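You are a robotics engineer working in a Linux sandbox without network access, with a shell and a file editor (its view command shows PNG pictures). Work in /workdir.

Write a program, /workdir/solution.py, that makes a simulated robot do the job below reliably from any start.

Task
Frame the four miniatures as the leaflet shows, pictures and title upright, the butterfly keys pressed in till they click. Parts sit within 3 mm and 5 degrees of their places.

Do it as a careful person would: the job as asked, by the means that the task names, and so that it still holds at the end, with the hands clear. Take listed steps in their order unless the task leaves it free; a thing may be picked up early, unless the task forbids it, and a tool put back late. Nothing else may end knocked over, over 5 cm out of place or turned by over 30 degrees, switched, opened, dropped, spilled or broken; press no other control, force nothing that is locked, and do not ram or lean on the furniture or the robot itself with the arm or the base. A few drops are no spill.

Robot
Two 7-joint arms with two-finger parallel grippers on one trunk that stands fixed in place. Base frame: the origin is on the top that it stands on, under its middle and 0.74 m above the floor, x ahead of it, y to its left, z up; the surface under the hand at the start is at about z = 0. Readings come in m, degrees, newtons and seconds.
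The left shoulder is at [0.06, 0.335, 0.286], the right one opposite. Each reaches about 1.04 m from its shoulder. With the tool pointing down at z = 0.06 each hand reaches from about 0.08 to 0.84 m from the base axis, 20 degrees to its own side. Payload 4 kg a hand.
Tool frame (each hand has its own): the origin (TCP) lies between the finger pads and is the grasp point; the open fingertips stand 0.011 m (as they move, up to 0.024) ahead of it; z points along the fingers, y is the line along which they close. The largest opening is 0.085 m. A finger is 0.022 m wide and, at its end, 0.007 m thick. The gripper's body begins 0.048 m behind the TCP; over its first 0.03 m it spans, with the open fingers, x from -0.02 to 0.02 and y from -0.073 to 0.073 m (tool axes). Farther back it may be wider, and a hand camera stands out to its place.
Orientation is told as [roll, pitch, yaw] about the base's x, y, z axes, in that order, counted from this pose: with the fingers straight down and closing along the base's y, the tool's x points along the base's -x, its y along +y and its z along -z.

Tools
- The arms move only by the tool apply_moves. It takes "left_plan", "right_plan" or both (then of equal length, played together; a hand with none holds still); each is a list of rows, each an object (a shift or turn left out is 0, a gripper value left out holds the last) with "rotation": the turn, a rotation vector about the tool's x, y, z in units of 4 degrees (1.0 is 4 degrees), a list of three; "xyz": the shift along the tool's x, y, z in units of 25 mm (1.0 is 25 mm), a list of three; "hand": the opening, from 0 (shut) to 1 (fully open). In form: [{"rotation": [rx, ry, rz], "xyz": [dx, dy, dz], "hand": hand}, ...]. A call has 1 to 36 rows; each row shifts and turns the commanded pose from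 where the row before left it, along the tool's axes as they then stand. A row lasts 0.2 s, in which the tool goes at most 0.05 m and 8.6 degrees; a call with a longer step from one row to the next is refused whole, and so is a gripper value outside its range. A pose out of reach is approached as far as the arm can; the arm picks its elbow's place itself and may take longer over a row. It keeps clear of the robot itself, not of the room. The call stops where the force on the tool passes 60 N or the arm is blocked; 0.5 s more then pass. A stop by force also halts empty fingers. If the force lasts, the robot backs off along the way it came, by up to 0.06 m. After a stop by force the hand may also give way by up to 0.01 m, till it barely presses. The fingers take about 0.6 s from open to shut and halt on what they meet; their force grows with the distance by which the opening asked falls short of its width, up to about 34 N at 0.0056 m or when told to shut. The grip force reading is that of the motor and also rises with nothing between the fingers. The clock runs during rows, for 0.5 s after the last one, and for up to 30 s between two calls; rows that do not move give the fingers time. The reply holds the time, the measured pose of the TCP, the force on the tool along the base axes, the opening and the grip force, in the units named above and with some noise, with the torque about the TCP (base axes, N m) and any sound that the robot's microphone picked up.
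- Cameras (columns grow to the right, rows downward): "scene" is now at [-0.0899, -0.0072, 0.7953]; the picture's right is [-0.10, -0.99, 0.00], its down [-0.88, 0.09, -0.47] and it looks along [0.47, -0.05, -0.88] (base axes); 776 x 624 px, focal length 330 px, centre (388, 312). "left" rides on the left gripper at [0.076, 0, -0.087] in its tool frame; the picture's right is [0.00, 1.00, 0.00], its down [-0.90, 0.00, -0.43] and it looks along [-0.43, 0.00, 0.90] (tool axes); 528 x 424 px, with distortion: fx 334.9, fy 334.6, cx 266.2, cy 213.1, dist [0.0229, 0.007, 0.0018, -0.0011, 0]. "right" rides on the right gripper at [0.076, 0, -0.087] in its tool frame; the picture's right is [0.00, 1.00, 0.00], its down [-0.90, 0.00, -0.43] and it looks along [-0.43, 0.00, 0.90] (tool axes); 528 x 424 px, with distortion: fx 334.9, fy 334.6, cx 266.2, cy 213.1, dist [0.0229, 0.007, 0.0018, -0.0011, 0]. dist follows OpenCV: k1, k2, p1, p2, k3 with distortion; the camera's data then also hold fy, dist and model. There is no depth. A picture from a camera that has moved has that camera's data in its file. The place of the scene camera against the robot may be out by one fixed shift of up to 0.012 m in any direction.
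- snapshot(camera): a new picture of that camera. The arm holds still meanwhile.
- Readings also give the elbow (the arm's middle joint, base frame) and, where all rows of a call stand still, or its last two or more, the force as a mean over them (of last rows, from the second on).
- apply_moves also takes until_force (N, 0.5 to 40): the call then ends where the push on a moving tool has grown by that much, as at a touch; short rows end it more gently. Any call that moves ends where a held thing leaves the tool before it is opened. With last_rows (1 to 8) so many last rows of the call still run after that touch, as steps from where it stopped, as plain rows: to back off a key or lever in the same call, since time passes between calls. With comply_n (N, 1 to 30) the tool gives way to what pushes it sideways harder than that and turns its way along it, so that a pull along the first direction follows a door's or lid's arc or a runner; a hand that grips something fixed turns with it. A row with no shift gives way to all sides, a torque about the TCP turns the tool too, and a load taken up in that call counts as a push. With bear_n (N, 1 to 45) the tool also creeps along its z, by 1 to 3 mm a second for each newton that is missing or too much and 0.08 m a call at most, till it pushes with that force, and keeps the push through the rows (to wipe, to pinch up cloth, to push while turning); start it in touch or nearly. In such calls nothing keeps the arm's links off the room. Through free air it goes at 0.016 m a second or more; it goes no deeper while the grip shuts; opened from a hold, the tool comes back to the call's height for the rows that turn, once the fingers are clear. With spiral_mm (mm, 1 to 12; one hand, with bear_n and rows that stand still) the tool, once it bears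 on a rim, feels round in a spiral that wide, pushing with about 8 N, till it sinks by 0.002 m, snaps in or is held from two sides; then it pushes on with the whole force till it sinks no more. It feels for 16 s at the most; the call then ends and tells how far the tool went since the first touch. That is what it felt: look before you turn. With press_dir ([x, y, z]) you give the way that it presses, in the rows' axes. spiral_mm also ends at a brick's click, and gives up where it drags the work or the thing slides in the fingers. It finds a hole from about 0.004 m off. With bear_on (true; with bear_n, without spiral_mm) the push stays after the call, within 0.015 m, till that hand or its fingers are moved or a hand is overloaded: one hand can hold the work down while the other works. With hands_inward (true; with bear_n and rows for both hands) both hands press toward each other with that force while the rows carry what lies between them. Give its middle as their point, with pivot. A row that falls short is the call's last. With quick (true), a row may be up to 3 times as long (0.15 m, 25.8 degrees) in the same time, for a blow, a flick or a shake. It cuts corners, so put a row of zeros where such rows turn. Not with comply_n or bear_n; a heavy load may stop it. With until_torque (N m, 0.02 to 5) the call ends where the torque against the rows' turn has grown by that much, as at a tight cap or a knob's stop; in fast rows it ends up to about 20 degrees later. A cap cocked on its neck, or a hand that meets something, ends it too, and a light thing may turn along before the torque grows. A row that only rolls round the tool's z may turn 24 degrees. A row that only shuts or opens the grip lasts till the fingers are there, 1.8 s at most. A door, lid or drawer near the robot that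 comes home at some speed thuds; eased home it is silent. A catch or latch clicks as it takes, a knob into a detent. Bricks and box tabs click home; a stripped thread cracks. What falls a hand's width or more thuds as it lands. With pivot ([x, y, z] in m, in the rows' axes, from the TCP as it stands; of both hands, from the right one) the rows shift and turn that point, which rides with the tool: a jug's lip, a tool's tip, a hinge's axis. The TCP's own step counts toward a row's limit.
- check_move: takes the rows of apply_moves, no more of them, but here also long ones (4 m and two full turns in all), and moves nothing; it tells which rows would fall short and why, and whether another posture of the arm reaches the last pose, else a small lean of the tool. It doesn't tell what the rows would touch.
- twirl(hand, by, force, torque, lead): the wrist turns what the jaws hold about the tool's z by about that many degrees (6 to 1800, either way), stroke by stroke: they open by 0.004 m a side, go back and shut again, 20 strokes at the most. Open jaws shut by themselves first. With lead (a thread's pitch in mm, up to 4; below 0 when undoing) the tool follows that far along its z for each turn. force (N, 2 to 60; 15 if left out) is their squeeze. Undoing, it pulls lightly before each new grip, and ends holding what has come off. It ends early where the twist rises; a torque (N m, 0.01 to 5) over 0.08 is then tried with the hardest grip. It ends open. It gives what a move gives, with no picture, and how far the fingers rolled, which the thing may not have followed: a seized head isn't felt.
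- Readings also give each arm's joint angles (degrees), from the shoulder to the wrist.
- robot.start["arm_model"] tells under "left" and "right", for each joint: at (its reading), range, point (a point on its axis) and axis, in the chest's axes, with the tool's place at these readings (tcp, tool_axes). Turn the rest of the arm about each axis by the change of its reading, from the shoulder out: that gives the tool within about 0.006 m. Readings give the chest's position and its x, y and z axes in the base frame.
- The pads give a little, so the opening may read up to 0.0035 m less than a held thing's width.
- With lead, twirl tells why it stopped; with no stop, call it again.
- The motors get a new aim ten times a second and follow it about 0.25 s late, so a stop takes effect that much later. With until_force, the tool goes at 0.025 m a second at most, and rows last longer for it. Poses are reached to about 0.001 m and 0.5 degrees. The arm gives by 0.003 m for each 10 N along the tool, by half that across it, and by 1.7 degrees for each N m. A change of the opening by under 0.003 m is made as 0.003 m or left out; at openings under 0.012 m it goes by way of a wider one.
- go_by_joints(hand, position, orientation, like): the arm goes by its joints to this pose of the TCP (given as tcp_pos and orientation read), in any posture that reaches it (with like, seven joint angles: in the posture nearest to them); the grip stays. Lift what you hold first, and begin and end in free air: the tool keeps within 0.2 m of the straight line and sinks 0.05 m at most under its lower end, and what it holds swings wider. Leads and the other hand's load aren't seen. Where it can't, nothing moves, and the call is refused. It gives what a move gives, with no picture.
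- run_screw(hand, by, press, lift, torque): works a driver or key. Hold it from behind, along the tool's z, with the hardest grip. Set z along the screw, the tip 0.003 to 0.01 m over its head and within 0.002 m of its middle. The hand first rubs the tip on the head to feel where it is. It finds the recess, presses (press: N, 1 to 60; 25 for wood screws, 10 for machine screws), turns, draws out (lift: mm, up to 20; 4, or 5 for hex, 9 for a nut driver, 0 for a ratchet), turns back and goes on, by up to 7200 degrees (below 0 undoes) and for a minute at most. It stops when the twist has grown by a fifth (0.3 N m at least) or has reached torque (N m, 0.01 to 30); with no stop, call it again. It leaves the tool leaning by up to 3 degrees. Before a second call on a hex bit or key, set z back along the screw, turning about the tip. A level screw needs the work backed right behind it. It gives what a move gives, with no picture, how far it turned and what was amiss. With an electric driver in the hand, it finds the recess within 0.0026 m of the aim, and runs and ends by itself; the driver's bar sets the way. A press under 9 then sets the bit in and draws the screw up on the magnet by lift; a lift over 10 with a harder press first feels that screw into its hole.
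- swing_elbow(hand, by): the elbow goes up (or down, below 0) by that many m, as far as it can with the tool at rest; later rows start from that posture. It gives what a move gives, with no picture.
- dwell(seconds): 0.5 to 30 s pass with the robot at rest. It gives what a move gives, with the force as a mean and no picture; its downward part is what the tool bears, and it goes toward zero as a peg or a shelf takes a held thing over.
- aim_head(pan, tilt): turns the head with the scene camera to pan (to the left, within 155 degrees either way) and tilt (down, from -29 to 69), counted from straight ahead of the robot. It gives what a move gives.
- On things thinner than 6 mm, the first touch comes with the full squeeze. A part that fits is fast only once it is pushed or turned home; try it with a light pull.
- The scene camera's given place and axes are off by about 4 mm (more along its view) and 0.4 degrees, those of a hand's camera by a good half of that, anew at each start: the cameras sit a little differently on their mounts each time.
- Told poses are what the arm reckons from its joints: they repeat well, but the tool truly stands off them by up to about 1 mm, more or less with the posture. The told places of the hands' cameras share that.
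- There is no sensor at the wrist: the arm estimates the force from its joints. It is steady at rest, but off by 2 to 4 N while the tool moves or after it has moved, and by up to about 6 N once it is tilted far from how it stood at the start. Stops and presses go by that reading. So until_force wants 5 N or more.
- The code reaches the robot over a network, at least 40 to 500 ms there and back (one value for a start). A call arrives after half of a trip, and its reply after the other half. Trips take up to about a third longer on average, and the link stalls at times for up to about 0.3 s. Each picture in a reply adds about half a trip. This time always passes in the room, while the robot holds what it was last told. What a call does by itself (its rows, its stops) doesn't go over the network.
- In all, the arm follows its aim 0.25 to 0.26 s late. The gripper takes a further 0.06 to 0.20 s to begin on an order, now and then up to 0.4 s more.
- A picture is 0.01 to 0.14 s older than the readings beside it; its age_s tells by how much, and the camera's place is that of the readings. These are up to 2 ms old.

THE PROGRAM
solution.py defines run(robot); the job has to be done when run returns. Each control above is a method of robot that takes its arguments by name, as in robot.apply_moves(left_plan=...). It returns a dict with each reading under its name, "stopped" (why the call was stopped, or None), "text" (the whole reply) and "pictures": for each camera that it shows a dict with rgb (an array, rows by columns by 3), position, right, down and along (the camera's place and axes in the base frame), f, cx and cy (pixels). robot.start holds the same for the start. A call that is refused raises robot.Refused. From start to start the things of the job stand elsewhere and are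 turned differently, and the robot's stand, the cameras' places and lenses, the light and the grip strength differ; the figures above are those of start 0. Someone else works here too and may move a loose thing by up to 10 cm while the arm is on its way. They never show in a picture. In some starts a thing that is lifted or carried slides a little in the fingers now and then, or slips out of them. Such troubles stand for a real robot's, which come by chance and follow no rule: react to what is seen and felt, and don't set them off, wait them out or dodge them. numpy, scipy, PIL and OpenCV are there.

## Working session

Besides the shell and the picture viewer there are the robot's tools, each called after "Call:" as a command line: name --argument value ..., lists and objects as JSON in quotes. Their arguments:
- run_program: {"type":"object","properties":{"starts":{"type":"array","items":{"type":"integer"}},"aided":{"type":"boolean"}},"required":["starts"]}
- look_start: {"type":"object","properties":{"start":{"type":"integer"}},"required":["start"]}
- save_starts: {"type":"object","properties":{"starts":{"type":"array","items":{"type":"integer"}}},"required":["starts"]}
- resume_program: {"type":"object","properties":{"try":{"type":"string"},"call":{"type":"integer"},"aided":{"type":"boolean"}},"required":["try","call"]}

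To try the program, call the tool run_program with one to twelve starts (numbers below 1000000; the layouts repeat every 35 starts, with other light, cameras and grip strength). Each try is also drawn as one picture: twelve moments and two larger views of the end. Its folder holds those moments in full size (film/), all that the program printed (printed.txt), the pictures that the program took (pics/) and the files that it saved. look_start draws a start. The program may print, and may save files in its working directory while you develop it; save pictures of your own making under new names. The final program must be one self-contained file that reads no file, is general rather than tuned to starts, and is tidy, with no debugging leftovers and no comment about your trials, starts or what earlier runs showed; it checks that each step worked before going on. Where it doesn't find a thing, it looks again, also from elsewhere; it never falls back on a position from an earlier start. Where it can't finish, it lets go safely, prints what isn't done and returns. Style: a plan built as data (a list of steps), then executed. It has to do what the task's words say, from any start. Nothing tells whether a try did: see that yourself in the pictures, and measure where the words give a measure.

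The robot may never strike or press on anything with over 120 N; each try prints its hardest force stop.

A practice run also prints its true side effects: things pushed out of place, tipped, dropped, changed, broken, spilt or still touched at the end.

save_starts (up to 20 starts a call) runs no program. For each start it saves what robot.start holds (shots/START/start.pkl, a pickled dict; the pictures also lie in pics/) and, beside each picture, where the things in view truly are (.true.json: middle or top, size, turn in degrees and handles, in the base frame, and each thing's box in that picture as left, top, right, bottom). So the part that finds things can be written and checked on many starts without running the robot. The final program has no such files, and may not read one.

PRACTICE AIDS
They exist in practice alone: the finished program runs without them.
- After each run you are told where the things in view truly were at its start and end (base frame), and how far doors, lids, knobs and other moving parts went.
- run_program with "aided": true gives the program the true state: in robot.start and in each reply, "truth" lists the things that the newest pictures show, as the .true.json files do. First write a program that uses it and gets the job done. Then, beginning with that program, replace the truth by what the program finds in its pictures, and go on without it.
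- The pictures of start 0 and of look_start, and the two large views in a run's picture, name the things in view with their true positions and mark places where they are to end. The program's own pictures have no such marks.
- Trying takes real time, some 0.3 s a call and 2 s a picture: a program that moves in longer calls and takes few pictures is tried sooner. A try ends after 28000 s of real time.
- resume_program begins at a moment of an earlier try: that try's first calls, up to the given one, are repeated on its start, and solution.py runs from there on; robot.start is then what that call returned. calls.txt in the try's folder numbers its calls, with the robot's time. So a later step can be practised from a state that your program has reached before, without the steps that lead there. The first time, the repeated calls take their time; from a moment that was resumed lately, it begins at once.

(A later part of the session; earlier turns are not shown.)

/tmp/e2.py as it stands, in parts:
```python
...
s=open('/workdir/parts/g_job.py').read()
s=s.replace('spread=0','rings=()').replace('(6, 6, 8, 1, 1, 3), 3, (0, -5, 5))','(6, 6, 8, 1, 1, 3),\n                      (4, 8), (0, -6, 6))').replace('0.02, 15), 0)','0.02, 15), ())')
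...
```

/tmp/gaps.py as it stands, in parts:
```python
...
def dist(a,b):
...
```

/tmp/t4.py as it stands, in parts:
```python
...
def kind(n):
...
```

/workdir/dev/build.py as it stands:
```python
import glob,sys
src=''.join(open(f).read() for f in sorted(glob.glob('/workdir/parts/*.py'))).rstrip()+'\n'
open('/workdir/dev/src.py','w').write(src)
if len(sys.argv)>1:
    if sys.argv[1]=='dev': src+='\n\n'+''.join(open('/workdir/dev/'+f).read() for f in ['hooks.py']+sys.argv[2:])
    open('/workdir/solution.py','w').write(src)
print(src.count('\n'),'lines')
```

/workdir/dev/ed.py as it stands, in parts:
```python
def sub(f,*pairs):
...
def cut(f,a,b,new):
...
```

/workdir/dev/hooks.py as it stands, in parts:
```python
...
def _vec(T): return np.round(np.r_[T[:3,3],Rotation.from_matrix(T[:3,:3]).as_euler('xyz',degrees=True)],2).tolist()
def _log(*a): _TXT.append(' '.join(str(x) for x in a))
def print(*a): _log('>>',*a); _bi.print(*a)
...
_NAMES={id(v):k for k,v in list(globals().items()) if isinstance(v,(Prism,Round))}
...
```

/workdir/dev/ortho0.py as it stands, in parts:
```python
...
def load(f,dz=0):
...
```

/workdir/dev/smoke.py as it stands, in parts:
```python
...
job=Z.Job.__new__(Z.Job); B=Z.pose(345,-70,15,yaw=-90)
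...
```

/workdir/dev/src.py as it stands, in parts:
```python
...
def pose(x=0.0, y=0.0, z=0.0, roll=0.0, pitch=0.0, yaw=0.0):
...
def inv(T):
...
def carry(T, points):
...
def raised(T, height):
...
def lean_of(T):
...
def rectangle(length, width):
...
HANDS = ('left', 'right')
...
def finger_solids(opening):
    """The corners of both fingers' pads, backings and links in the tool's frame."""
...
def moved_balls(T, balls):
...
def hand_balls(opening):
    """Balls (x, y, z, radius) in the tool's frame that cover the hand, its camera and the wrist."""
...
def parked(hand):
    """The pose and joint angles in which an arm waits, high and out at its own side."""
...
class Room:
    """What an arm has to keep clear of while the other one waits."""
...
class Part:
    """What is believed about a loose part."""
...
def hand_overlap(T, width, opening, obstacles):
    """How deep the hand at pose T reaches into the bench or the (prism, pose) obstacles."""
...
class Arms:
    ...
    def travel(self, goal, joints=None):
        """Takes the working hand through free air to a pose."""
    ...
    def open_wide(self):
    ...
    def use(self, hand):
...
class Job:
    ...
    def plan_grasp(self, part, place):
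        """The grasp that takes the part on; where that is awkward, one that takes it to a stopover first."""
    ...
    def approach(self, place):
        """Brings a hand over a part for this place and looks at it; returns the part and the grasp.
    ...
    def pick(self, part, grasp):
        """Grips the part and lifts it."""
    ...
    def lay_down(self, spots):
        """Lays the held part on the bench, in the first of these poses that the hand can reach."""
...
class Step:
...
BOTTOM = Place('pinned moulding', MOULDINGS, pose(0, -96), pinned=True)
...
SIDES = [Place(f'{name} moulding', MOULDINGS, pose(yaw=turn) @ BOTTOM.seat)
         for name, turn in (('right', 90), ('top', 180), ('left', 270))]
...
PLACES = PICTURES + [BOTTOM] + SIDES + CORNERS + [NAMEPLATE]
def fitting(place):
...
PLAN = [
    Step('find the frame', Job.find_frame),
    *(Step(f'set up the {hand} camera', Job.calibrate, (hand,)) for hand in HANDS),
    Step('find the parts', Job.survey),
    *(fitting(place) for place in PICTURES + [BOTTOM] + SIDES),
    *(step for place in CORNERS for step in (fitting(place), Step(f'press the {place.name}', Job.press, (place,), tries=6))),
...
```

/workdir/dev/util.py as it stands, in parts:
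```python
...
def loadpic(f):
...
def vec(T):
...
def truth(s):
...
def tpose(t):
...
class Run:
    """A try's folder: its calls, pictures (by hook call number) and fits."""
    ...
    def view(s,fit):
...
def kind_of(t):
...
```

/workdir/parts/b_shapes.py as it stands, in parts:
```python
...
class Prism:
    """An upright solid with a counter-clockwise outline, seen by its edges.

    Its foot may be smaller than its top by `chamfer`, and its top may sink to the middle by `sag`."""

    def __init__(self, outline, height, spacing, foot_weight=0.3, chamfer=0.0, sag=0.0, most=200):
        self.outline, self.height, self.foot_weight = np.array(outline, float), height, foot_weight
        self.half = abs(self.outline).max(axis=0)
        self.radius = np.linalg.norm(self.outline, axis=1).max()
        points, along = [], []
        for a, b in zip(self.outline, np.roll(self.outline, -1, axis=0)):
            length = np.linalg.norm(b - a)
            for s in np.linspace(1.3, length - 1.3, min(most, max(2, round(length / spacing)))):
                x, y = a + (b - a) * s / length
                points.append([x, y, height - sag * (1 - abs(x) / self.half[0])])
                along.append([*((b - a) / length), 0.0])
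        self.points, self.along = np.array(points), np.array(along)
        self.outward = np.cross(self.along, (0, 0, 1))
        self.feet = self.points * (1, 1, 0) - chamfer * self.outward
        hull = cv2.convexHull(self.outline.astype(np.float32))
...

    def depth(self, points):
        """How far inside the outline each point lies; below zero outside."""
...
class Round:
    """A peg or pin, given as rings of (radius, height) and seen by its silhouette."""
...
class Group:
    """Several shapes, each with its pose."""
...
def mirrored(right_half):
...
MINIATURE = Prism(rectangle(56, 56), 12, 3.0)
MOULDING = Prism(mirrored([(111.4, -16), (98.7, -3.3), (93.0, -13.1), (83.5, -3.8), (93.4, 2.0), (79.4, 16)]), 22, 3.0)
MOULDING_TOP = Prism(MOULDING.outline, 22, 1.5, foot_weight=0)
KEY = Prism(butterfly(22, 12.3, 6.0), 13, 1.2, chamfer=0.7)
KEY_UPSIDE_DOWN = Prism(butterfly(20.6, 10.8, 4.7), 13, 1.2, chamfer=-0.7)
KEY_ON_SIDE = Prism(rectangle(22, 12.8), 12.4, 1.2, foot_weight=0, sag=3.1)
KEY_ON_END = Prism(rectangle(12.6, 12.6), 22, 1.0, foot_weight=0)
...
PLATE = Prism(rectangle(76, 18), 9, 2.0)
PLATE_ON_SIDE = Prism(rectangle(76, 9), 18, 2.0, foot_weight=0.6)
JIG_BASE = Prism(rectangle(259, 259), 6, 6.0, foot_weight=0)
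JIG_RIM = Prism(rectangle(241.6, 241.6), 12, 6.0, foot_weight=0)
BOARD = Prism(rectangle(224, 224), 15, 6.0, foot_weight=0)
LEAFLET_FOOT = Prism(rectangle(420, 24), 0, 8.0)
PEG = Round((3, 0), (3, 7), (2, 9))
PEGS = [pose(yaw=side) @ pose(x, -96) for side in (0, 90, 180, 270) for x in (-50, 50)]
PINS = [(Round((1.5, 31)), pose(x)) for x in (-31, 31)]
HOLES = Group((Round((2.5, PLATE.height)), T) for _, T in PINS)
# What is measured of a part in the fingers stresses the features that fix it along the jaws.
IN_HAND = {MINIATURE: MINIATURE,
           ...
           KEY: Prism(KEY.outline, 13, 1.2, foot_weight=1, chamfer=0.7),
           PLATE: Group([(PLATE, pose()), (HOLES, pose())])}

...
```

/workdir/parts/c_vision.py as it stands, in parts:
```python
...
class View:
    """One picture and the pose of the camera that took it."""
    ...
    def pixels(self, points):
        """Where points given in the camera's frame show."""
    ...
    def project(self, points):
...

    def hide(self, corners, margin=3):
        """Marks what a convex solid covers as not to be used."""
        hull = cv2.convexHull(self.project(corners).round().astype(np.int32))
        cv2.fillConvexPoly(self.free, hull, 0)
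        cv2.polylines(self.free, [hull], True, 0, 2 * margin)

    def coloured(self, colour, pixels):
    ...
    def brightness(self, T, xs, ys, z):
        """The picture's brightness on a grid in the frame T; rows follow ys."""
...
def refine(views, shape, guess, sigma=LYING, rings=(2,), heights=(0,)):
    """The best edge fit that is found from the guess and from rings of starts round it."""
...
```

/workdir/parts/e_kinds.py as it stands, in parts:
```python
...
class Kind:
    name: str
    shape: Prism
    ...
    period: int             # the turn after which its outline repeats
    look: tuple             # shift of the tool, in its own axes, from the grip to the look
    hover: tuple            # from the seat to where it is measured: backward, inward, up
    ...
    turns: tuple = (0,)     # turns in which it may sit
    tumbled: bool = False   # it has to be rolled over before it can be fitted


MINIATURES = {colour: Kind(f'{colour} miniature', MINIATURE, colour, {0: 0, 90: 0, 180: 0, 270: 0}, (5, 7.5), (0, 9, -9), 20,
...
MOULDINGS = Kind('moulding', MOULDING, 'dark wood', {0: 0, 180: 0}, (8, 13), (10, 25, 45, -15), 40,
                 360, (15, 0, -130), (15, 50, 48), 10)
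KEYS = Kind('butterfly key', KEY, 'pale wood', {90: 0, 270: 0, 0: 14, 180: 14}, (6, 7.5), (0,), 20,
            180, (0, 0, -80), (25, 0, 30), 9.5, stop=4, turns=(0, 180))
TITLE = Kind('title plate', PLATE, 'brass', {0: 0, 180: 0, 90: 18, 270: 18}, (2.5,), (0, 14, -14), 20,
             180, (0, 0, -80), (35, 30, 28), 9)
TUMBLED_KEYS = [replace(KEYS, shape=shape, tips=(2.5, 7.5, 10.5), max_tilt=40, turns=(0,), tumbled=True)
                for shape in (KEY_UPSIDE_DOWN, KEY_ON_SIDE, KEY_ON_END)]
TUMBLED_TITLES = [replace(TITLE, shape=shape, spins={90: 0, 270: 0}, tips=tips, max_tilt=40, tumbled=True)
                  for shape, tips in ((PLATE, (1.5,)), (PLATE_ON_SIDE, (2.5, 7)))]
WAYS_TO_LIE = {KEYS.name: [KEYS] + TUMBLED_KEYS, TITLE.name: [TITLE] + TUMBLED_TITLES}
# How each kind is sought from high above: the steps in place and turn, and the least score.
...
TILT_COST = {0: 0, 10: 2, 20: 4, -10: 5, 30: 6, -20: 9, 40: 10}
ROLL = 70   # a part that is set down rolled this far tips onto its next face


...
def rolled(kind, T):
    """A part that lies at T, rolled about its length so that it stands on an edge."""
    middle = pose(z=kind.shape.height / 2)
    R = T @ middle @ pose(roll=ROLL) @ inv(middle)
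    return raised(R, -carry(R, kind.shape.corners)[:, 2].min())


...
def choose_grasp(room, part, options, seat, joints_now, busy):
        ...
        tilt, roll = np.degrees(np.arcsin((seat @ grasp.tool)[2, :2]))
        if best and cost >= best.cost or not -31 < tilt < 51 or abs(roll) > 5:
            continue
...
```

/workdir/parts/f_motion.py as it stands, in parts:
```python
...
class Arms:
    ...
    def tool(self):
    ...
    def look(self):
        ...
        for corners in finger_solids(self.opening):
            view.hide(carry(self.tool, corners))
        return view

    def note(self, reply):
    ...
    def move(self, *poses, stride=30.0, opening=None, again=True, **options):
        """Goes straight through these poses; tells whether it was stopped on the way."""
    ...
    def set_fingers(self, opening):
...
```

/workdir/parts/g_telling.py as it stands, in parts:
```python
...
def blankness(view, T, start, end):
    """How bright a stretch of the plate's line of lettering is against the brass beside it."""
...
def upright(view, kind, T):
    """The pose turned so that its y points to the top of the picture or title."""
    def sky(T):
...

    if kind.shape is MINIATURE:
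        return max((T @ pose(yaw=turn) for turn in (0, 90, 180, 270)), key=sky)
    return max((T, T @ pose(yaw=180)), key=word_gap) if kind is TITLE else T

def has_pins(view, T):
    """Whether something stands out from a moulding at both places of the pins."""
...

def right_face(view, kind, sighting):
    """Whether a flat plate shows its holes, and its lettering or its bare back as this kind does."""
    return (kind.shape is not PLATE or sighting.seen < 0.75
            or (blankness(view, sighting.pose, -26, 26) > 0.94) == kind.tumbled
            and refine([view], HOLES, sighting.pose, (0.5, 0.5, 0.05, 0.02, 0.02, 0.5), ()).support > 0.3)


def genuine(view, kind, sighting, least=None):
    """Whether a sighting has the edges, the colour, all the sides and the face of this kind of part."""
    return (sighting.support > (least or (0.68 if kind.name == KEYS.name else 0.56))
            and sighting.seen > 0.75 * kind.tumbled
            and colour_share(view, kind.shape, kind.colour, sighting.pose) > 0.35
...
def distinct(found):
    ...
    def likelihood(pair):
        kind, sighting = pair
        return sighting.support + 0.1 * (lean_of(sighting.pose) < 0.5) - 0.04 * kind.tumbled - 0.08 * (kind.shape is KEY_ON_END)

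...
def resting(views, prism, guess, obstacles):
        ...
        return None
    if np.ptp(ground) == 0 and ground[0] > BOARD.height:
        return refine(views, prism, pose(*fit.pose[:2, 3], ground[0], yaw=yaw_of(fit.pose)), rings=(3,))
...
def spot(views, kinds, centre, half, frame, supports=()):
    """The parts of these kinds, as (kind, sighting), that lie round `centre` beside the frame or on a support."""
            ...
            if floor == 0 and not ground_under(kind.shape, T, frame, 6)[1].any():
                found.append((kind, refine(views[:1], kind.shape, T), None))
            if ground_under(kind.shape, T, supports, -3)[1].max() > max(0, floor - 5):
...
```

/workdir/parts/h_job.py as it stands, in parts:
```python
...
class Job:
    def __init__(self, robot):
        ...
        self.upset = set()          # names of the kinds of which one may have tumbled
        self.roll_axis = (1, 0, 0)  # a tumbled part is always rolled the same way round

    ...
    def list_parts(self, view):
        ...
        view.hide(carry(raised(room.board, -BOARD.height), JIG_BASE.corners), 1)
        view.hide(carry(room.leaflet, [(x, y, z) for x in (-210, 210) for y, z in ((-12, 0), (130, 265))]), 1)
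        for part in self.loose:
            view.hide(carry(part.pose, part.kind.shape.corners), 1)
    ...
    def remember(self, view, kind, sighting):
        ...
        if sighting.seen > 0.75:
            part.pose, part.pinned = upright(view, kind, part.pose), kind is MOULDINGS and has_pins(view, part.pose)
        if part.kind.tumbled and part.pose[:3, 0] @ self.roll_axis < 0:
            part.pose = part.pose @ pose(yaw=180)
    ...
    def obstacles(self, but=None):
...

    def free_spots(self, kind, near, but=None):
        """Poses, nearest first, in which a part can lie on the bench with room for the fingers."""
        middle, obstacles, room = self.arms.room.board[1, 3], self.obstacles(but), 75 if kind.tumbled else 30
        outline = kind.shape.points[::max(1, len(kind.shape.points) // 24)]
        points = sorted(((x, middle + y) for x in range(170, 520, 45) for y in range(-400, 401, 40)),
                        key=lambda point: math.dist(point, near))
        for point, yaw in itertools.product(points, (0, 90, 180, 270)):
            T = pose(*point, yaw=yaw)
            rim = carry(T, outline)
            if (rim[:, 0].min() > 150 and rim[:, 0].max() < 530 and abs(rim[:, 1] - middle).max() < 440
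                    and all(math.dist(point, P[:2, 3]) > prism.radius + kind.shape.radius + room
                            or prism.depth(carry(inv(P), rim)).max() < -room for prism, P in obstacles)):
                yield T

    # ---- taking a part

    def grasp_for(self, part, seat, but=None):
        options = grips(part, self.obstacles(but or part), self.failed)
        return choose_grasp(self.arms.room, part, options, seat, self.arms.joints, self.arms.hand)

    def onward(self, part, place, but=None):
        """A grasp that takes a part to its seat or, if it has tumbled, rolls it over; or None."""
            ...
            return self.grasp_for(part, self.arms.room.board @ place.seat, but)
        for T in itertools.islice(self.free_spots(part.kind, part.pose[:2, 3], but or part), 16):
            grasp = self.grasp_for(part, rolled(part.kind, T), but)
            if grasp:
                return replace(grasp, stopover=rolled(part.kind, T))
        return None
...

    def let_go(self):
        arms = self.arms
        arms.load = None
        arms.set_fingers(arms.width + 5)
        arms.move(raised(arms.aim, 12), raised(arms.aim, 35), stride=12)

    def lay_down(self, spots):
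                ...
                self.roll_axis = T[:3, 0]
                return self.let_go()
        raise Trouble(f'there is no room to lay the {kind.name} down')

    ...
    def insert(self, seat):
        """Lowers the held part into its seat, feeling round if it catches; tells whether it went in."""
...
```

View /tmp/m.png

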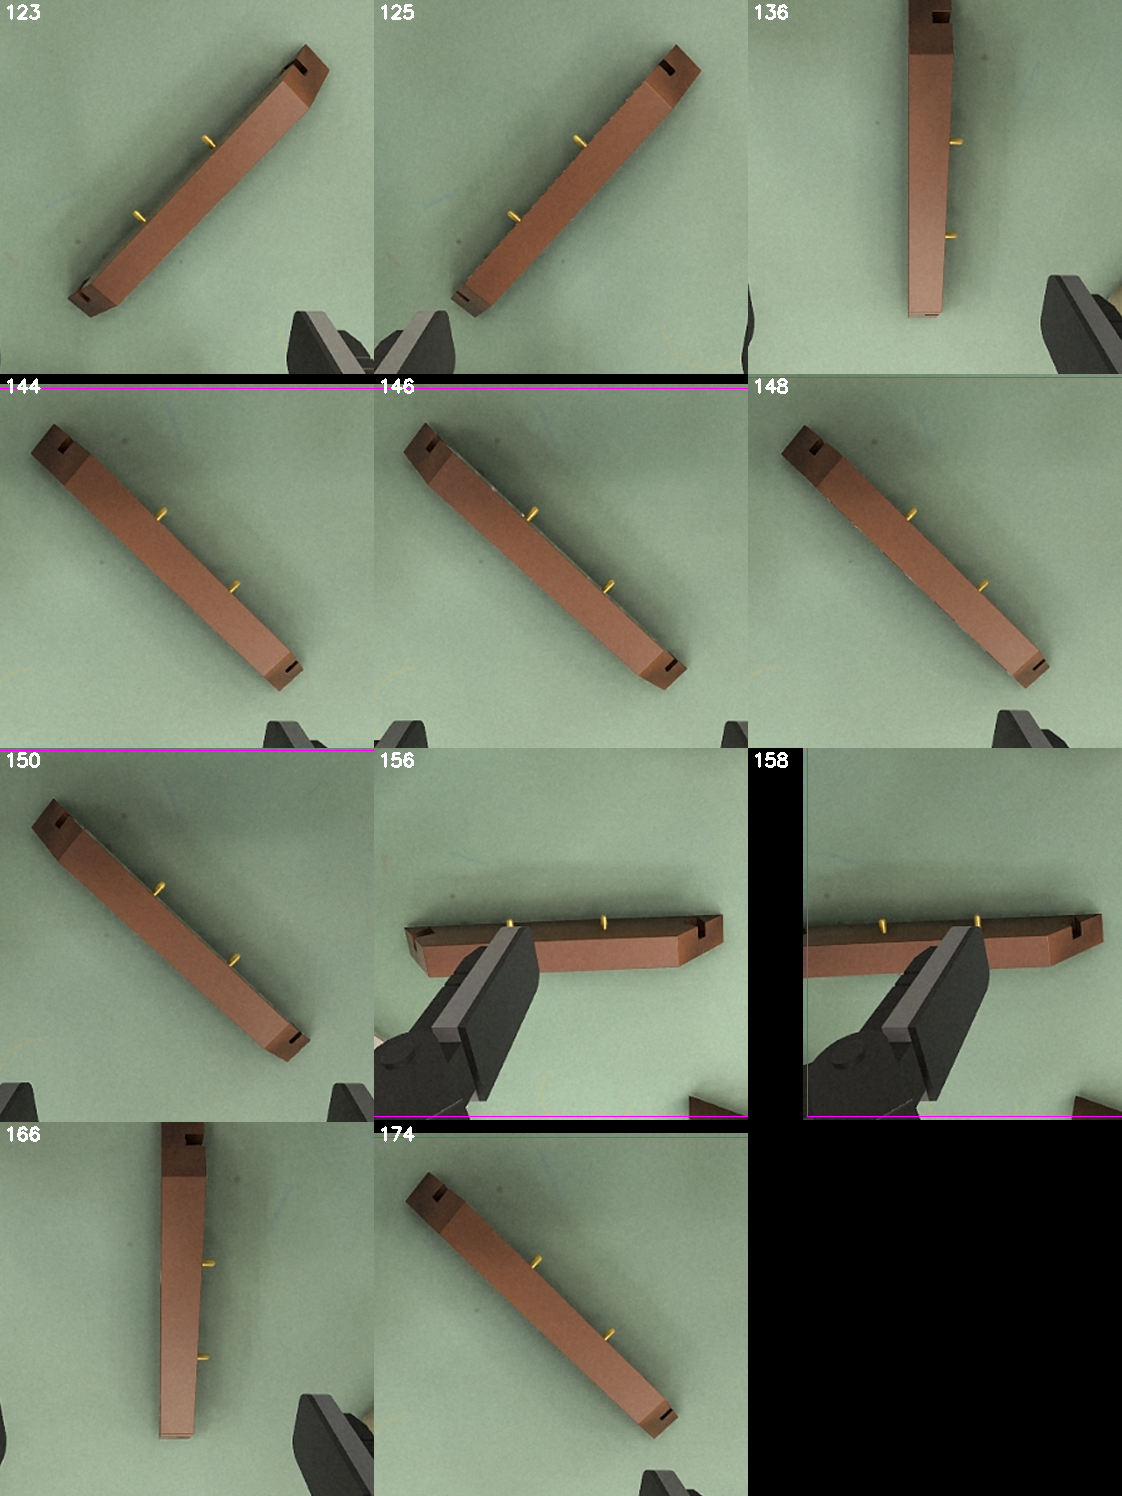

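```bash
cd /workdir && cat dev/ed.py && cp -r parts /tmp/parts_v4 && python3 - <<'E'
import sys; sys.path.insert(0,'dev')
from ed import *
sub('parts/b_shapes.py',
'''    Its foot may be smaller than its top by `chamfer`, and its top may sink to the middle by `sag`."""''',
'''    Its foot may be smaller than its top by `chamfer`.  `profile` gives an uneven top as (distances
    from the middle, heights)."""''',
'chamfer=0.0, sag=0.0, most=200','chamfer=0.0, profile=None, most=200',
'height - sag * (1 - abs(x) / self.half[0])','np.interp(abs(x), *profile) if profile else height',
'foot_weight=0, sag=3.1)','foot_weight=0, profile=((0, 11), (9.3, 12.4)))',
'''MOULDING_TOP = Prism(''','''MOULDING_UPSIDE_DOWN = Prism(mirrored([(111.4, -16), (79.4, 16)]), 22, 3.0)
MOULDING_ON_SHORT_SIDE = Prism(rectangle(222.8, 22), 32, 3.0)
MOULDING_ON_LONG_SIDE = Prism(rectangle(222.8, 22), 32, 3.0, profile=((79.4, 111.4), (32, 0)))
MOULDING_TOP = Prism(''',
'''PEG = Round(''','''LEAFLET = np.array([(x, -12 + 142 * up, 265 * up) for x in np.linspace(-210, 210, 22) for up in np.linspace(0, 1, 16)])
PEG = Round(''')
sub('parts/c_vision.py',
'''    def hide(self, corners, margin=3):
        """Marks what a convex solid covers as not to be used."""
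        hull = cv2.convexHull(self.project(corners).round().astype(np.int32))
        cv2.fillConvexPoly(self.free, hull, 0)
        cv2.polylines(self.free, [hull], True, 0, 2 * margin)
''','''    def hide(self, points, margin=3):
        """Marks what the convex hull of these points covers as not to be used."""
        points = carry(inv(self.pose), points)
        if (points[:, 2] > 1).any():
            hull = cv2.convexHull(self.pixels(points[points[:, 2] > 1]).round().astype(np.int32))
            cv2.fillConvexPoly(self.free, hull, 0)
            cv2.polylines(self.free, [hull], True, 0, 2 * margin)
''')
sub('parts/e_kinds.py',
'''    tumbled: bool = False   # it has to be rolled over before it can be fitted
''','''    tumbled: bool = False   # it has to be rolled over before it can be fitted
    roll: float = 70.0      # set down rolled this far, it tips onto its next face
''',
'''WAYS_TO_LIE = {KEYS.name: [KEYS] + TUMBLED_KEYS, TITLE.name: [TITLE] + TUMBLED_TITLES}''',
'''TUMBLED_MOULDINGS = [replace(MOULDINGS, shape=MOULDING_UPSIDE_DOWN, tips=(14,), offsets=(0,), max_tilt=20, tumbled=True, roll=66),
                     *(replace(MOULDINGS, shape=shape, tips=(20,), offsets=(0,), max_tilt=20, period=180,
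                               look=(0, 95, -135, 35), tumbled=True, roll=48)
                       for shape in (MOULDING_ON_SHORT_SIDE, MOULDING_ON_LONG_SIDE))]
WAYS_TO_LIE = {kind.name: [kind] + ways for kind, ways in
               ((KEYS, TUMBLED_KEYS), (TITLE, TUMBLED_TITLES), (MOULDINGS, TUMBLED_MOULDINGS))}''',
'''ROLL = 70   # a part that is set down rolled this far tips onto its next face
''','',
'pose(roll=ROLL)','pose(roll=kind.roll)',
'''    look: tuple             # shift of the tool, in its own axes, from the grip to the look''',
'''    look: tuple             # shift and turn of the tool, in its own axes, from the grip to the look''',
'''or not -31 < tilt < 51 or abs(roll) > 5:''','''or not -31 < tilt < 51 or abs(roll) > 5 and kind not in TUMBLED_MOULDINGS:''')
sub('parts/f_motion.py',
'''            view.hide(carry(self.tool, corners))
''','''            view.hide(carry(self.tool, corners))
        view.hide(carry(self.room.leaflet, LEAFLET))
''')
sub('parts/g_telling.py',
'''    """The pose turned so that its y points to the top of the picture or title."""''',
'''    """The pose turned so that its y points to the top of the picture, the title or a moulding on its side."""''',
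'''    if kind.shape is MINIATURE:
        return max((T @ pose(yaw=turn) for turn in (0, 90, 180, 270)), key=sky)
''','''    def recesses(T):
        side = np.sign(carry(inv(T), view.pose[:3, 3])[1])
        holes, ends = (np.percentile(view.brightness(T @ pose(y=11 * side, roll=90), np.r_[xs, -xs], zs, 0), 15)
                       for xs, zs in ((np.arange(47, 54), np.arange(13, 20)), (np.arange(86, 96), np.arange(7, 26))))
        return side * (holes - ends)

    if kind.shape is MINIATURE:
        return max((T @ pose(yaw=turn) for turn in (0, 90, 180, 270)), key=sky)
    if kind.shape in (MOULDING_ON_SHORT_SIDE, MOULDING_ON_LONG_SIDE):
        return max((T, T @ pose(yaw=180)), key=recesses)
''',
'''        return sighting.support + 0.1 * (lean_of(sighting.pose) < 0.5) - 0.04 * kind.tumbled - 0.08 * (kind.shape is KEY_ON_END)''',
'''        return (sighting.support + 0.1 * (lean_of(sighting.pose) < 0.5) - 0.04 * kind.tumbled
                - 0.08 * (kind.shape in (KEY_ON_END, PLATE_ON_SIDE)))''',
'ground[0] > BOARD.height:','ground[0] > BOARD.height + 5:',
'''found.append((kind, refine(views[:1], kind.shape, T), None))''',
'''rings = (2, 7, 13) if kind.shape is MOULDING_ON_LONG_SIDE else (2,)
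                found.append((kind, refine(views[:1], kind.shape, T, rings=rings), None))''')
sub('parts/h_job.py',
'''        view.hide(carry(room.leaflet, [(x, y, z) for x in (-210, 210) for y, z in ((-12, 0), (130, 265))]), 1)
''','''        view.hide(carry(room.leaflet, LEAFLET), 1)
''',
'''            part.pose, part.pinned = upright(view, kind, part.pose), kind is MOULDINGS and has_pins(view, part.pose)
        if part.kind.tumbled and part.pose[:3, 0] @ self.roll_axis < 0:''',
'''            part.pose, part.pinned = upright(view, kind, part.pose), has_pins(view, part.pose) if kind is MOULDINGS else None
        if part.kind in TUMBLED_KEYS + TUMBLED_TITLES and part.pose[:3, 0] @ self.roll_axis < 0:''',
'''        self.roll_axis = (1, 0, 0)  # a tumbled part is always rolled the same way round''',
'''        self.roll_axis = (1, 0, 0)  # a tumbled key or plate is always rolled the same way round''',
'''        middle, obstacles, room = self.arms.room.board[1, 3], self.obstacles(but), 75 if kind.tumbled else 30''',
'''        middle, obstacles, room = self.arms.room.board[1, 3], self.obstacles(but), 45 if kind.tumbled else 30''',
'''    # ---- taking a part
''','''    def room_for_hand(self, T, opening, but):
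        """Whether a hand that leans low over the bench at pose T is clear of all that lies there."""
        balls = moved_balls(T, hand_balls(opening))
        balls = balls[balls[:, 2] - balls[:, 3] < 42]
        return (abs(balls[:, 1] - self.arms.room.board[1, 3]).max() < 440 and balls[:, 0].max() < 560
                and all((prism.depth(carry(inv(P), balls[:, :3])) < -balls[:, 3]).all() for prism, P in self.obstacles(but)))

    # ---- taking a part
''',
'''        for T in itertools.islice(self.free_spots(part.kind, part.pose[:2, 3], but or part), 16):
            grasp = self.grasp_for(part, rolled(part.kind, T), but)
            if grasp:
                return replace(grasp, stopover=rolled(part.kind, T))''',
'''        for T in itertools.islice(self.free_spots(part.kind, part.pose[:2, 3], but or part), 40):
            T = rolled(part.kind, T)
            grasp = self.grasp_for(part, T, but)
            if grasp and self.room_for_hand(T @ grasp.tool, grasp.opening, but or part):
                return replace(grasp, stopover=T)''',
'''    def let_go(self):
        arms = self.arms
        arms.load = None
        arms.set_fingers(arms.width + 5)
        arms.move(raised(arms.aim, 12), raised(arms.aim, 35), stride=12)
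''','''    def let_go(self, away):
        """Opens the fingers a little and draws them back in this direction."""
        arms = self.arms
        arms.load = None
        arms.set_fingers(arms.width + 5)
        arms.move(*(pose(*np.multiply(away, distance)) @ arms.aim for distance in (12, 35)), stride=12)
''',
'return self.let_go()','return self.let_go(-arms.tool[:3, 2])',
'        self.let_go()\n','        self.let_go((0, 0, 1))\n')
E
python3 dev/build.py && cat > /tmp/side.py <<'E'
import sys; sys.path.insert(0,'/workdir/dev')
from util import *
R=Run('015_start17')
f=[f for f in R.fits if f['n']==117][0]; cam=inv(R.tool(117))@f['cam']
board=pose(345,-70,15,yaw=-90); frame=[(p,raised(board,-15)) for p in (JIG_BASE,JIG_RIM,BOARD)]
for n in (103,111,115,123,125,129,132,136,144,146,148,150,154,156,158,162,166):
    T=R.tool(n); v=View(loadpic(R.file[n]),T@cam)
    for c in finger_solids(85): v.hide(carry(T,c))
    v.hide(carry(pose(570,-64,0,yaw=-90),LEAFLET))
    c={129:(391,207),132:(346,-422),154:(346,-422)}.get(n,(610,-425)); t=time.time()
    allf=[]
    od=S.distinct
    def d(found):
        found=list(found); allf.extend(found); return od(found)
    S.distinct=d
    out=spot([v],WAYS_TO_LIE['moulding'],np.array(c),125,frame); S.distinct=od
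    nm={id(x):k for k,x in vars(S).items() if isinstance(x,Prism)}
    print(n,'%.1fs'%(time.time()-t),[(nm[id(k.shape)][9:],vec(upright(v,k,s.pose))[[0,1,5]].round(1).tolist(),round(s.support,2),round(s.seen,2)) for k,s in out],'| all',[(nm[id(k.shape)][9:],round(s.support,2)) for k,s in allf])
E
python3 /tmp/side.py
```

```text
def sub(f,*pairs):
    f='/workdir/'+f; s=open(f).read()
    for a,b in zip(pairs[::2],pairs[1::2]):
        assert s.count(a)==1,(f,s.count(a),a); s=s.replace(a,b)
    open(f,'w').write(s)
def cut(f,a,b,new):
    f='/workdir/'+f; s=open(f).read(); assert s.count(a)==1,(f,a,s.count(a)); i=s.index(a); j=s.index(b,i+1) if b else len(s)
    open(f,'w').write(s[:i]+new+s[j:])
1635 lines
103 3.6s [('', [635.2, -444.9, 51.0], np.float64(0.87), np.float64(1.0))] | all [('', np.float64(0.87)), ('UPSIDE_DOWN', np.float64(0.88))]
111 3.6s [('', [625.0, -436.9, 40.1], np.float64(0.87), np.float64(1.0))] | all [('', np.float64(0.87)), ('UPSIDE_DOWN', np.float64(0.87))]
115 3.4s [('', [625.2, -437.0, 40.1], np.float64(0.87), np.float64(1.0))] | all [('', np.float64(0.87)), ('UPSIDE_DOWN', np.float64(0.89))]
123 3.5s [('ON_LONG_SIDE', [615.3, -432.7, -132.6], np.float64(0.84), np.float64(1.0))] | all [('ON_LONG_SIDE', np.float64(0.84))]
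125 3.6s [('ON_LONG_SIDE', [615.4, -433.2, -132.7], np.float64(0.93), np.float64(1.0))] | all [('ON_SHORT_SIDE', np.float64(0.83)), ('ON_LONG_SIDE', np.float64(0.93))]
129 4.1s [('', [335.0, 304.8, 0.0], np.float64(0.89), np.float64(0.78)), ('', [391.2, 207.2, 24.5], np.float64(0.75), np.float64(1.0))] | all [('', np.float64(0.75)), ('', np.float64(0.89)), ('UPSIDE_DOWN', np.float64(0.72)), ('UPSIDE_DOWN', np.float64(0.91))]
132 3.6s [('', [346.4, -421.9, 21.4], np.float64(0.85), np.float64(1.0))] | all [('', np.float64(0.85)), ('UPSIDE_DOWN', np.float64(0.87))]
136 3.7s [('ON_LONG_SIDE', [615.5, -431.9, 47.3], np.float64(0.82), np.float64(1.0))] | all [('ON_LONG_SIDE', np.float64(0.82))]
144 3.6s [('ON_LONG_SIDE', [615.9, -432.4, 47.4], np.float64(0.91), np.float64(1.0))] | all [('ON_LONG_SIDE', np.float64(0.91))]
146 3.7s [('ON_LONG_SIDE', [615.7, -431.9, -132.7], np.float64(0.93), np.float64(1.0))] | all [('ON_LONG_SIDE', np.float64(0.93))]
148 3.6s [('ON_LONG_SIDE', [615.7, -432.2, 47.4], np.float64(0.87), np.float64(1.0))] | all [('ON_LONG_SIDE', np.float64(0.87))]
150 3.6s [('ON_LONG_SIDE', [616.2, -432.0, -132.6], np.float64(0.91), np.float64(1.0))] | all [('ON_LONG_SIDE', np.float64(0.91))]
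154 3.8s [('', [345.5, -422.3, 21.5], np.float64(0.93), np.float64(1.0))] | all [('', np.float64(0.93)), ('UPSIDE_DOWN', np.float64(0.94))]
156 4.0s [] | all []
158 3.5s [] | all []
162 3.6s [('UPSIDE_DOWN', [628.4, -416.3, -132.5], np.float64(0.57), np.float64(0.79))] | all [('UPSIDE_DOWN', np.float64(0.57))]
166 3.6s [('ON_LONG_SIDE', [615.8, -431.7, 47.3], np.float64(0.83), np.float64(1.0))] | all [('ON_LONG_SIDE', np.float64(0.83))]
```

```bash
cd /workdir && python3 - <<'E'
import sys; sys.path.insert(0,'dev')
from ed import *
sub('parts/b_shapes.py',
'''HOLES = Group((Round((2.5, PLATE.height)), T) for _, T in PINS)
''','''PIN_HOLES = Group((Round((2.5, PLATE.height)), T) for _, T in PINS)
PEG_HOLES = Group((Round((3.6, MOULDING.height)), pose(x)) for x in (-50, 50))
''','(HOLES, pose())','(PIN_HOLES, pose())')
cut('parts/g_telling.py','def right_face(','def genuine(','''def right_face(view, kind, sighting):
    """Whether a plate or moulding that lies flat shows the face that this kind has up."""
    def show(holes):
        return refine([view], holes, sighting.pose, (0.5, 0.5, 0.05, 0.02, 0.02, 0.5), ()).support > 0.3

    if kind.shape is PLATE and sighting.seen > 0.75:
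        return (blankness(view, sighting.pose, -26, 26) > 0.94) == kind.tumbled and show(PIN_HOLES)
    return kind.shape not in (MOULDING, MOULDING_UPSIDE_DOWN) or show(PEG_HOLES) == kind.tumbled


''')
E
cat > dev/x_mould.py <<'E'
# dev: lays mouldings on their sides or upside down, so that the program has to roll them upright
def _do(job,part,place):
    arms=job.arms; grasp=job.plan_grasp(part,place)
    arms.use(grasp.hand); arms.open_wide(); arms.travel(part.pose@grasp.tool@pose(*MOULDINGS.look))
    job.check_before_grip=lambda part:None
    try: job.pick(part,grasp)
    finally: del job.check_before_grip
    job.lay_down([grasp.stopover]); job.loose[-1].lost=True
    print('upset',_vec(grasp.stopover))
def _upset(job,place,roll):
    part,_=job.approach(place)
    part.kind=replace(TUMBLED_MOULDINGS[0],shape=MOULDING,roll=roll); TUMBLED_MOULDINGS.append(part.kind)
    _do(job,part,place)
def _over(job,place):
    part,_=job.approach(place)
    if part.kind.shape in (MOULDING_ON_LONG_SIDE,MOULDING_ON_SHORT_SIDE):
        part.pose=part.pose@pose(yaw=180); _do(job,part,place)
PLAN[4:]=[Step('upset',_upset,(BOTTOM,-66),2),fitting(BOTTOM),Step('upset',_upset,(SIDES[0],66),2),fitting(SIDES[0]),
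          Step('upset',_upset,(SIDES[1],-66),2),Step('over',_over,(SIDES[1],),2),fitting(SIDES[1])]
_ld=Job.lay_down
def _lay(job,spots):
    k=job.arms.load[0]; _ld(job,spots); _log('>> laid',k.name,_NAMES.get(id(k.shape)),k.tumbled,_vec(job.loose[-1].pose),job.loose[-1].lost)
Job.lay_down=_lay
E
cat dev/smoke.py; python3 dev/build.py; python3 /tmp/side.py | cut -c1-200 | head -8
```

```text
import sys; sys.path.insert(0,'/workdir'); sys.path.insert(0,'/workdir/dev')
import pickle,numpy as np, solution as Z, util
rows=pickle.load(open('/tmp/held.pkl','rb'))
if hasattr(Z,'_LOG'): Z._LOG.append((1,'x',{},{}))
for name,kind in(('MOULDING',Z.MOULDINGS),('PLATE',Z.TITLE),('KEY',Z.KEYS),('MINIATURE',Z.MINIATURES['red'])):
    r=[r for r in rows if r['name']==name][0]
    v=Z.View(util.loadpic(r['file']),r['cam']); Z.held_pose(v,kind,r['expected'],r['tool'])
    Z.spot([v,v],Z.WAYS_TO_LIE.get(kind.name,[kind]),r['expected'][:2,3],30,[],[(Z.BOARD,Z.pose(345,-70))])
if hasattr(Z,'_LOG'): pickle.dumps(Z._SEEN); print(len(Z._SEEN),{f['who'] for f in Z._SEEN}); print(Z._TXT[0])
# undefined names
import ast,builtins,symtable
src=open('/workdir/solution.py').read()
def walk(t):
    for s in t.get_symbols():
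        if s.is_global() and s.is_referenced() and not hasattr(Z,s.get_name()) and not hasattr(builtins,s.get_name()): print('UNDEFINED',s.get_name(),t.get_name())
    for c in t.get_children(): walk(c)
walk(symtable.symtable(src,'s','exec'))
# the planner for tumbled parts
job=Z.Job.__new__(Z.Job); B=Z.pose(345,-70,15,yaw=-90)
job.arms=type('A',(),dict(room=Z.Room(B,Z.pose(600,-70,yaw=-90)),joints={h:Z.parked(h)[1] for h in Z.HANDS},hand=None))()
job.filled=Z.PLACES[:8]; job.failed=[]
import time
for place in (Z.CORNERS[0],Z.NAMEPLATE):
    for k in Z.WAYS_TO_LIE[place.kind.name][1:]:
        for T in (Z.pose(190,-126,yaw=75),Z.pose(420,200,yaw=10)):
            p=Z.Part(k,T); job.loose=[p]; t=time.time(); g=job.plan_grasp(p,place)
            print(k.name,k.shape.height,g.hand,'cost %.0f'%g.cost,util.vec(g.stopover).round(),'%.1fs'%(time.time()-t))
1639 lines
103 3.6s [('', [635.2, -444.9, 51.0], np.float64(0.87), np.float64(1.0))] | all [('', np.float64(0.87))]
111 3.7s [('', [625.0, -436.9, 40.1], np.float64(0.87), np.float64(1.0))] | all [('', np.float64(0.87))]
115 3.5s [('', [625.2, -437.0, 40.1], np.float64(0.87), np.float64(1.0))] | all [('', np.float64(0.87))]
123 3.4s [('ON_LONG_SIDE', [615.3, -432.7, -132.6], np.float64(0.84), np.float64(1.0))] | all [('ON_LONG_SIDE', np.float64(0.84))]
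125 3.5s [('ON_LONG_SIDE', [615.4, -433.2, -132.7], np.float64(0.93), np.float64(1.0))] | all [('ON_SHORT_SIDE', np.float64(0.83)), ('ON_LONG_SIDE', np.float64(0.93))]
129 4.1s [('', [335.0, 304.8, 0.0], np.float64(0.89), np.float64(0.78)), ('', [391.2, 207.2, 24.5], np.float64(0.75), np.float64(1.0))] | all [('', np.float64(0.75)), ('', np.float64(0.89))]
132 3.4s [('', [346.4, -421.9, 21.4], np.float64(0.85), np.float64(1.0))] | all [('', np.float64(0.85))]
136 3.7s [('ON_LONG_SIDE', [615.5, -431.9, 47.3], np.float64(0.82), np.float64(1.0))] | all [('ON_LONG_SIDE', np.float64(0.82))]
```

```bash
cd /workdir && python3 dev/build.py dev x_mould.py && cat >> dev/smoke.py <<'E'
job.filled=Z.PLACES[:4]
others=[Z.Part(Z.MOULDINGS,Z.pose(x,y,yaw=a)) for x,y,a in((391,207,25),(346,-422,22),(335,305,0))]+[Z.Part(Z.TITLE,Z.pose(397,-289,yaw=-115))]+[Z.Part(Z.KEYS,Z.pose(x,y)) for x,y in((322,99),(244,95),(117,179),(403,111))]
for k in Z.TUMBLED_MOULDINGS:
    for T in (Z.pose(616,-432,yaw=-132),Z.pose(616,-432,yaw=48),Z.pose(345,-70,27,yaw=30)):
        p=Z.Part(k,T); job.loose=others+[p]; t=time.time()
        try:
            g=job.plan_grasp(p,Z.BOTTOM)
            print(k.name,k.shape.height,g.hand,'cost %.0f'%g.cost,util.vec(g.stopover).round(),'%.1fs'%(time.time()-t),'bench %.1f'%Z.hand_overlap(g.stopover@g.tool,g.width,g.width+5,[]),(Z.moved_balls(g.stopover@g.tool,Z.hand_balls(g.width+5))@(0,0,1,-1)).round()[:8])
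        except Z.Trouble as e: print(e,'%.1fs'%(time.time()-t))
E
python3 dev/smoke.py | grep -v " top$"
```

```text
1718 lines
163 {'right_face', 'resting', 'held_pose', 'spot'}
     fit held moulding [298.33, -58.6, 61.39, 0.19, -0.16, -90.01] d [2.68, -0.07, -1.59, -0.01, -0.06, -0.11] sup 0.78 seen 0.58
butterfly key 13 left cost 16 [ 164. -270.    5.   70.    0.   90.] 0.3s
butterfly key 13 left cost 18 [440. 216.   5.  70.   0.   0.] 0.0s
butterfly key 12.4 left cost 16 [ 164. -270.    6.   70.    0.   90.] 0.2s
butterfly key 12.4 left cost 18 [440. 216.   6.  70.   0.   0.] 0.0s
butterfly key 22 left cost 16 [ 160. -270.    6.   70.    0.   90.] 0.4s
butterfly key 22 left cost 18 [440. 220.   6.  70.   0.   0.] 0.0s
title plate 9 left cost 20 [ 215. -314.    8.   70.    0. -180.] 0.3s
title plate 9 left cost 18 [440. 214.   8.  70.   0.   0.] 0.0s
title plate 18 left cost 19 [ 215. -358.    4.   70.    0. -180.] 0.9s
title plate 18 left cost 18 [440. 218.   4.  70.   0.   0.] 0.0s
the moulding is out of reach 0.2s
moulding 22 right cost 6 [ 160. -350.   15.   66.    0.   90.] 0.1s bench 7.8 [ -9.  34.  -8.  42. -14.  70.  41.  82.]
the moulding is out of reach 0.3s
moulding 32 right cost 8 [ 158. -390.    8.   48.    0.   90.] 0.0s bench 0.0 [  3.  30.  11.  44.  16.  82.  93. 125.]
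moulding 32 right cost 10 [ 158. -390.    8.   48.    0.   90.] 0.0s bench 0.0 [ 30.   3.  44.  11.  82.  16. 125.  93.]
the moulding is out of reach 0.1s
moulding 32 right cost 8 [ 158. -390.    8.   48.    0.   90.] 0.0s bench 0.0 [  3.  30.  11.  44.  16.  82.  93. 125.]
moulding 32 right cost 10 [ 158. -390.    8.   48.    0.   90.] 0.0s bench 0.0 [ 30.   3.  44.  11.  82.  16. 125.  93.]
the moulding is out of reach 0.1s
```

```bash
cd /workdir && ls shots | tr '\n' ' '; python3 - <<'E'
import sys; sys.path.insert(0,'dev')
from ed import *
cut('parts/h_job.py','    def free_spots(','    def room_for_hand(','''    def free_spots(self, kind, near, but=None):
        """Poses in which a part can lie on the bench with room for the fingers, the roomy and near ones first."""
        middle, obstacles, radius = self.arms.room.board[1, 3], self.obstacles(but), kind.shape.radius
        outline = kind.shape.points[::max(1, len(kind.shape.points) // 24)]
        step, turn = (20, 30) if radius > 100 else (40, 90)
        points = sorted(((x, middle + y) for x in range(170, 520, 45) for y in range(-400, 401, step)),
                        key=lambda point: math.dist(point, near))
        tight = []
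        for point, yaw in itertools.product(points, range(0, 360, turn)):
            T = pose(*point, yaw=yaw)
            rim = carry(T, outline)
            if rim[:, 0].min() > 150 and rim[:, 0].max() < 530 and abs(rim[:, 1] - middle).max() < 440:
                room = min((-prism.depth(carry(inv(P), rim)).max() for prism, P in obstacles
                            if math.dist(point, P[:2, 3]) < prism.radius + radius + 40), default=40)
                if room >= 40:
                    yield T
                elif room > 18:
                    tight.append(T)
        yield from tight

''')
E
python3 dev/build.py; cat > /tmp/spots.py <<'E'
import sys; sys.path.insert(0,'/workdir/dev')
from util import *
import random
for s in range(20):
    ts=truth(s)
    if not ts: continue
    fb=[t for t in ts if t['name']=='frame back']; y=fb[0]['centre'][1]*1000 if fb else -270
    job=Job.__new__(Job); B=pose(345,y,15,yaw=-90)
    job.arms=type('A',(),dict(room=Room(B,pose(575,y,yaw=-90)),joints={h:parked(h)[1] for h in HANDS},hand=None))()
    job.filled=PLACES[:4]; job.failed=[]
    parts=[Part(kind_of(t),tpose(t)) for t in ts if kind_of(t) and 'mini' not in t['name']]
    m=[p for p,t in zip(parts,[t for t in ts if kind_of(t) and 'mini' not in t['name']]) if 'pinned' in t['name']][0]
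    others=[p for p in parts if p is not m]; job.loose=others; t=time.time()
    out=[len(list(job.free_spots(MOULDINGS,(345,y))))]; out.append('%.1fs'%(time.time()-t))
    for k in [MOULDINGS]+TUMBLED_MOULDINGS[::2]:
        for T in (m.pose,m.pose@pose(yaw=180),pose(330,y,27,yaw=60),pose(330,y,27,yaw=200)):
            p=Part(k,T); job.loose=others+[p]; t=time.time()
            try:
                g=job.plan_grasp(p,BOTTOM); out.append('%s%.0f(%.0fs)'%('-' if g.stopover is None else 'R' if lean_of(g.stopover)>5 else 'S',g.cost,time.time()-t))
            except Trouble: out.append('XX(%.0fs)'%(time.time()-t))
        out.append('|')
    print(s,*out,flush=True)
E
timeout 550 python3 /tmp/spots.py
```

```text
0 1 10 11 12 13 14 15 16 17 18 19 2 3 4 5 6 7 8 9 1645 lines
0 175 0.7s -9(0s) -8(0s) S7(1s) S8(1s) | R8(0s) R15(0s) S7(1s) S8(1s) | R7(0s) R8(0s) S7(1s) S9(1s) |
1 100 0.7s -9(0s) -8(0s) S7(1s) S8(1s) | S15(16s) S16(17s) S7(2s) S8(2s) | R9(2s) R12(1s) S7(2s) S8(2s) |
2 101 0.7s -8(0s) -6(0s) S7(1s) S7(1s) | S14(10s) S13(10s) S7(14s) S7(14s) | R12(2s) R12(2s) S7(2s) S6(2s) |
3 260 0.6s -8(0s) -9(0s) S6(1s) S8(1s) | R7(0s) R13(0s) S6(2s) S8(2s) | R8(0s) R9(0s) S7(1s) S7(1s) |
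4 98 0.7s -6(0s) -8(0s) S8(1s) S6(1s) | S6(4s) S8(4s) S8(3s) S6(3s) | R9(0s) R11(0s) S6(1s) S8(1s) |
5 101 0.7s -9(0s) -8(0s) S7(1s) S8(1s) | S10(6s) R16(1s) S7(3s) S8(3s) | R8(1s) R8(1s) S7(2s) S8(2s) |
6 143 0.6s -9(0s) -8(0s) S7(1s) S8(1s) | R11(0s) S16(25s) S7(7s) S8(7s) | R11(0s) R12(0s) S8(0s) S7(0s) |
7 103 0.7s -6(0s) -7(0s) S6(1s) S7(1s) | S12(33s) S12(33s) S7(15s) S7(14s) | R11(0s) R17(0s) S6(1s) S7(1s) |
8 341 0.6s -8(0s) -6(0s) S7(1s) S8(1s) | R6(0s) R7(0s) S7(1s) S8(1s) | R7(0s) R8(0s) S8(1s) S7(1s) |
9 655 0.6s -17(0s) S10(2s) S7(1s) S7(1s) | R8(0s) R8(0s) S8(1s) S7(1s) | R9(0s) R7(0s) S10(0s) S10(0s) |
10 113 0.7s -13(0s) -16(0s) S7(1s) S8(1s) | S16(15s) R12(1s) S15(5s) S14(5s) | R13(0s) R12(0s) S7(1s) S10(1s) |
11 292 0.7s -17(0s) -17(0s) S7(1s) S8(1s) | R7(0s) R6(0s) S7(1s) S8(1s) | R8(0s) R7(0s) S7(1s) S8(1s) |
12 113 0.7s -8(0s) -9(0s) S7(1s) S6(1s) | R13(0s) R12(0s) S7(1s) S6(1s) | R12(0s) R12(0s) S8(1s) S7(1s) |
13 221 0.6s -17(0s) -17(0s) S7(1s) S8(1s) | R15(1s) R13(1s) S7(2s) S8(2s) | R8(0s) R6(0s) S8(1s) S7(1s) |
14 146 0.7s -8(0s) -7(0s) S6(1s) S8(1s) | S6(10s) S7(11s) S6(3s) S8(2s) | R13(0s) R14(0s) S8(1s) S7(1s) |
15 112 0.7s -8(0s) -7(0s) S6(1s) S8(1s) | S8(11s) R8(2s) S6(3s) S8(3s) | R12(0s) R17(0s) S7(1s) S7(1s) |
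16 377 0.7s -8(0s) -6(0s) S7(1s) S8(1s) | R7(0s) R6(0s) S7(1s) S8(1s) | R7(0s) R7(0s) S7(1s) S7(1s) |
17 118 0.7s -8(0s) -6(0s) S8(1s) S7(1s) | R6(1s) R15(1s) S9(2s) S7(2s) | R10(0s) R9(0s) S7(3s) S9(3s) |
18 285 0.7s -19(0s) -15(0s) S8(1s) S8(1s) | R14(0s) R15(0s) S7(1s) S7(1s) | R15(0s) R12(0s) S7(1s) S10(1s) |
19 488 0.6s -8(0s) -8(0s) S7(1s) S8(1s) | R7(0s) R8(0s) S7(1s) S8(1s) | R7(0s) R9(0s) S8(0s) S7(0s) |
```

```bash
cd /workdir && python3 dev/build.py dev x_mould.py && python3 dev/smoke.py | grep -v " top$" | cut -c1-110
```

```text
1724 lines
163 {'spot', 'resting', 'held_pose', 'right_face'}
     fit held moulding [298.33, -58.6, 61.39, 0.19, -0.16, -90.01] d [2.68, -0.07, -1.59, -0.01, -0.06, -0.11]
butterfly key 13 left cost 21 [ 176. -150.    5.   70.    0.  -90.] 0.3s
butterfly key 13 left cost 18 [440. 216.   5.  70.   0.   0.] 0.0s
butterfly key 12.4 left cost 16 [ 164. -270.    6.   70.    0.   90.] 0.5s
butterfly key 12.4 left cost 18 [440. 216.   6.  70.   0.   0.] 0.0s
butterfly key 22 left cost 16 [ 160. -270.    6.   70.    0.   90.] 0.5s
butterfly key 22 left cost 18 [440. 220.   6.  70.   0.   0.] 0.0s
title plate 9 left cost 20 [ 215. -314.    8.   70.    0. -180.] 0.3s
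title plate 9 left cost 18 [440. 214.   8.  70.   0.   0.] 0.0s
title plate 18 left cost 21 [ 178. -150.    4.   70.    0.  -90.] 0.1s
title plate 18 left cost 18 [440. 218.   4.  70.   0.   0.] 0.0s
moulding 22 right cost 14 [ 265. -399.   15.   66.    0. -150.] 1.4s bench 7.5 [ -8.  35.  -7.  43. -14.  69. 
moulding 22 right cost 6 [ 160. -370.   15.   66.    0.   90.] 0.5s bench 7.8 [ -9.  34.  -8.  42. -14.  70.  
moulding 22 left cost 8 [ 260. -310.    0.    0.    0. -150.] 2.2s bench 0.0 [ 13.  13.  32.  32.  66.  66. 15
moulding 32 right cost 8 [ 205. -344.    8.   48.    0.   60.] 0.4s bench 0.0 [  3.  30.  11.  44.  16.  82.  
moulding 32 right cost 10 [ 205. -344.    8.   48.    0.   60.] 0.4s bench 0.0 [ 30.   3.  44.  11.  82.  16. 
moulding 32 right cost 8 [170. -70.   0.   0.   0.  90.] 6.4s bench 0.0 [ 18.  18.  37.  37.  73.  73. 166. 16
moulding 32 right cost 8 [ 205. -344.    8.   48.    0.   60.] 0.4s bench 0.0 [  3.  30.  11.  44.  16.  82.  
moulding 32 right cost 10 [ 205. -344.    8.   48.    0.   60.] 0.4s bench 0.0 [ 30.   3.  44.  11.  82.  16. 
moulding 32 right cost 8 [170. -70.   0.   0.   0.  90.] 6.3s bench 0.0 [ 18.  18.  37.  37.  73.  73. 166. 16
```

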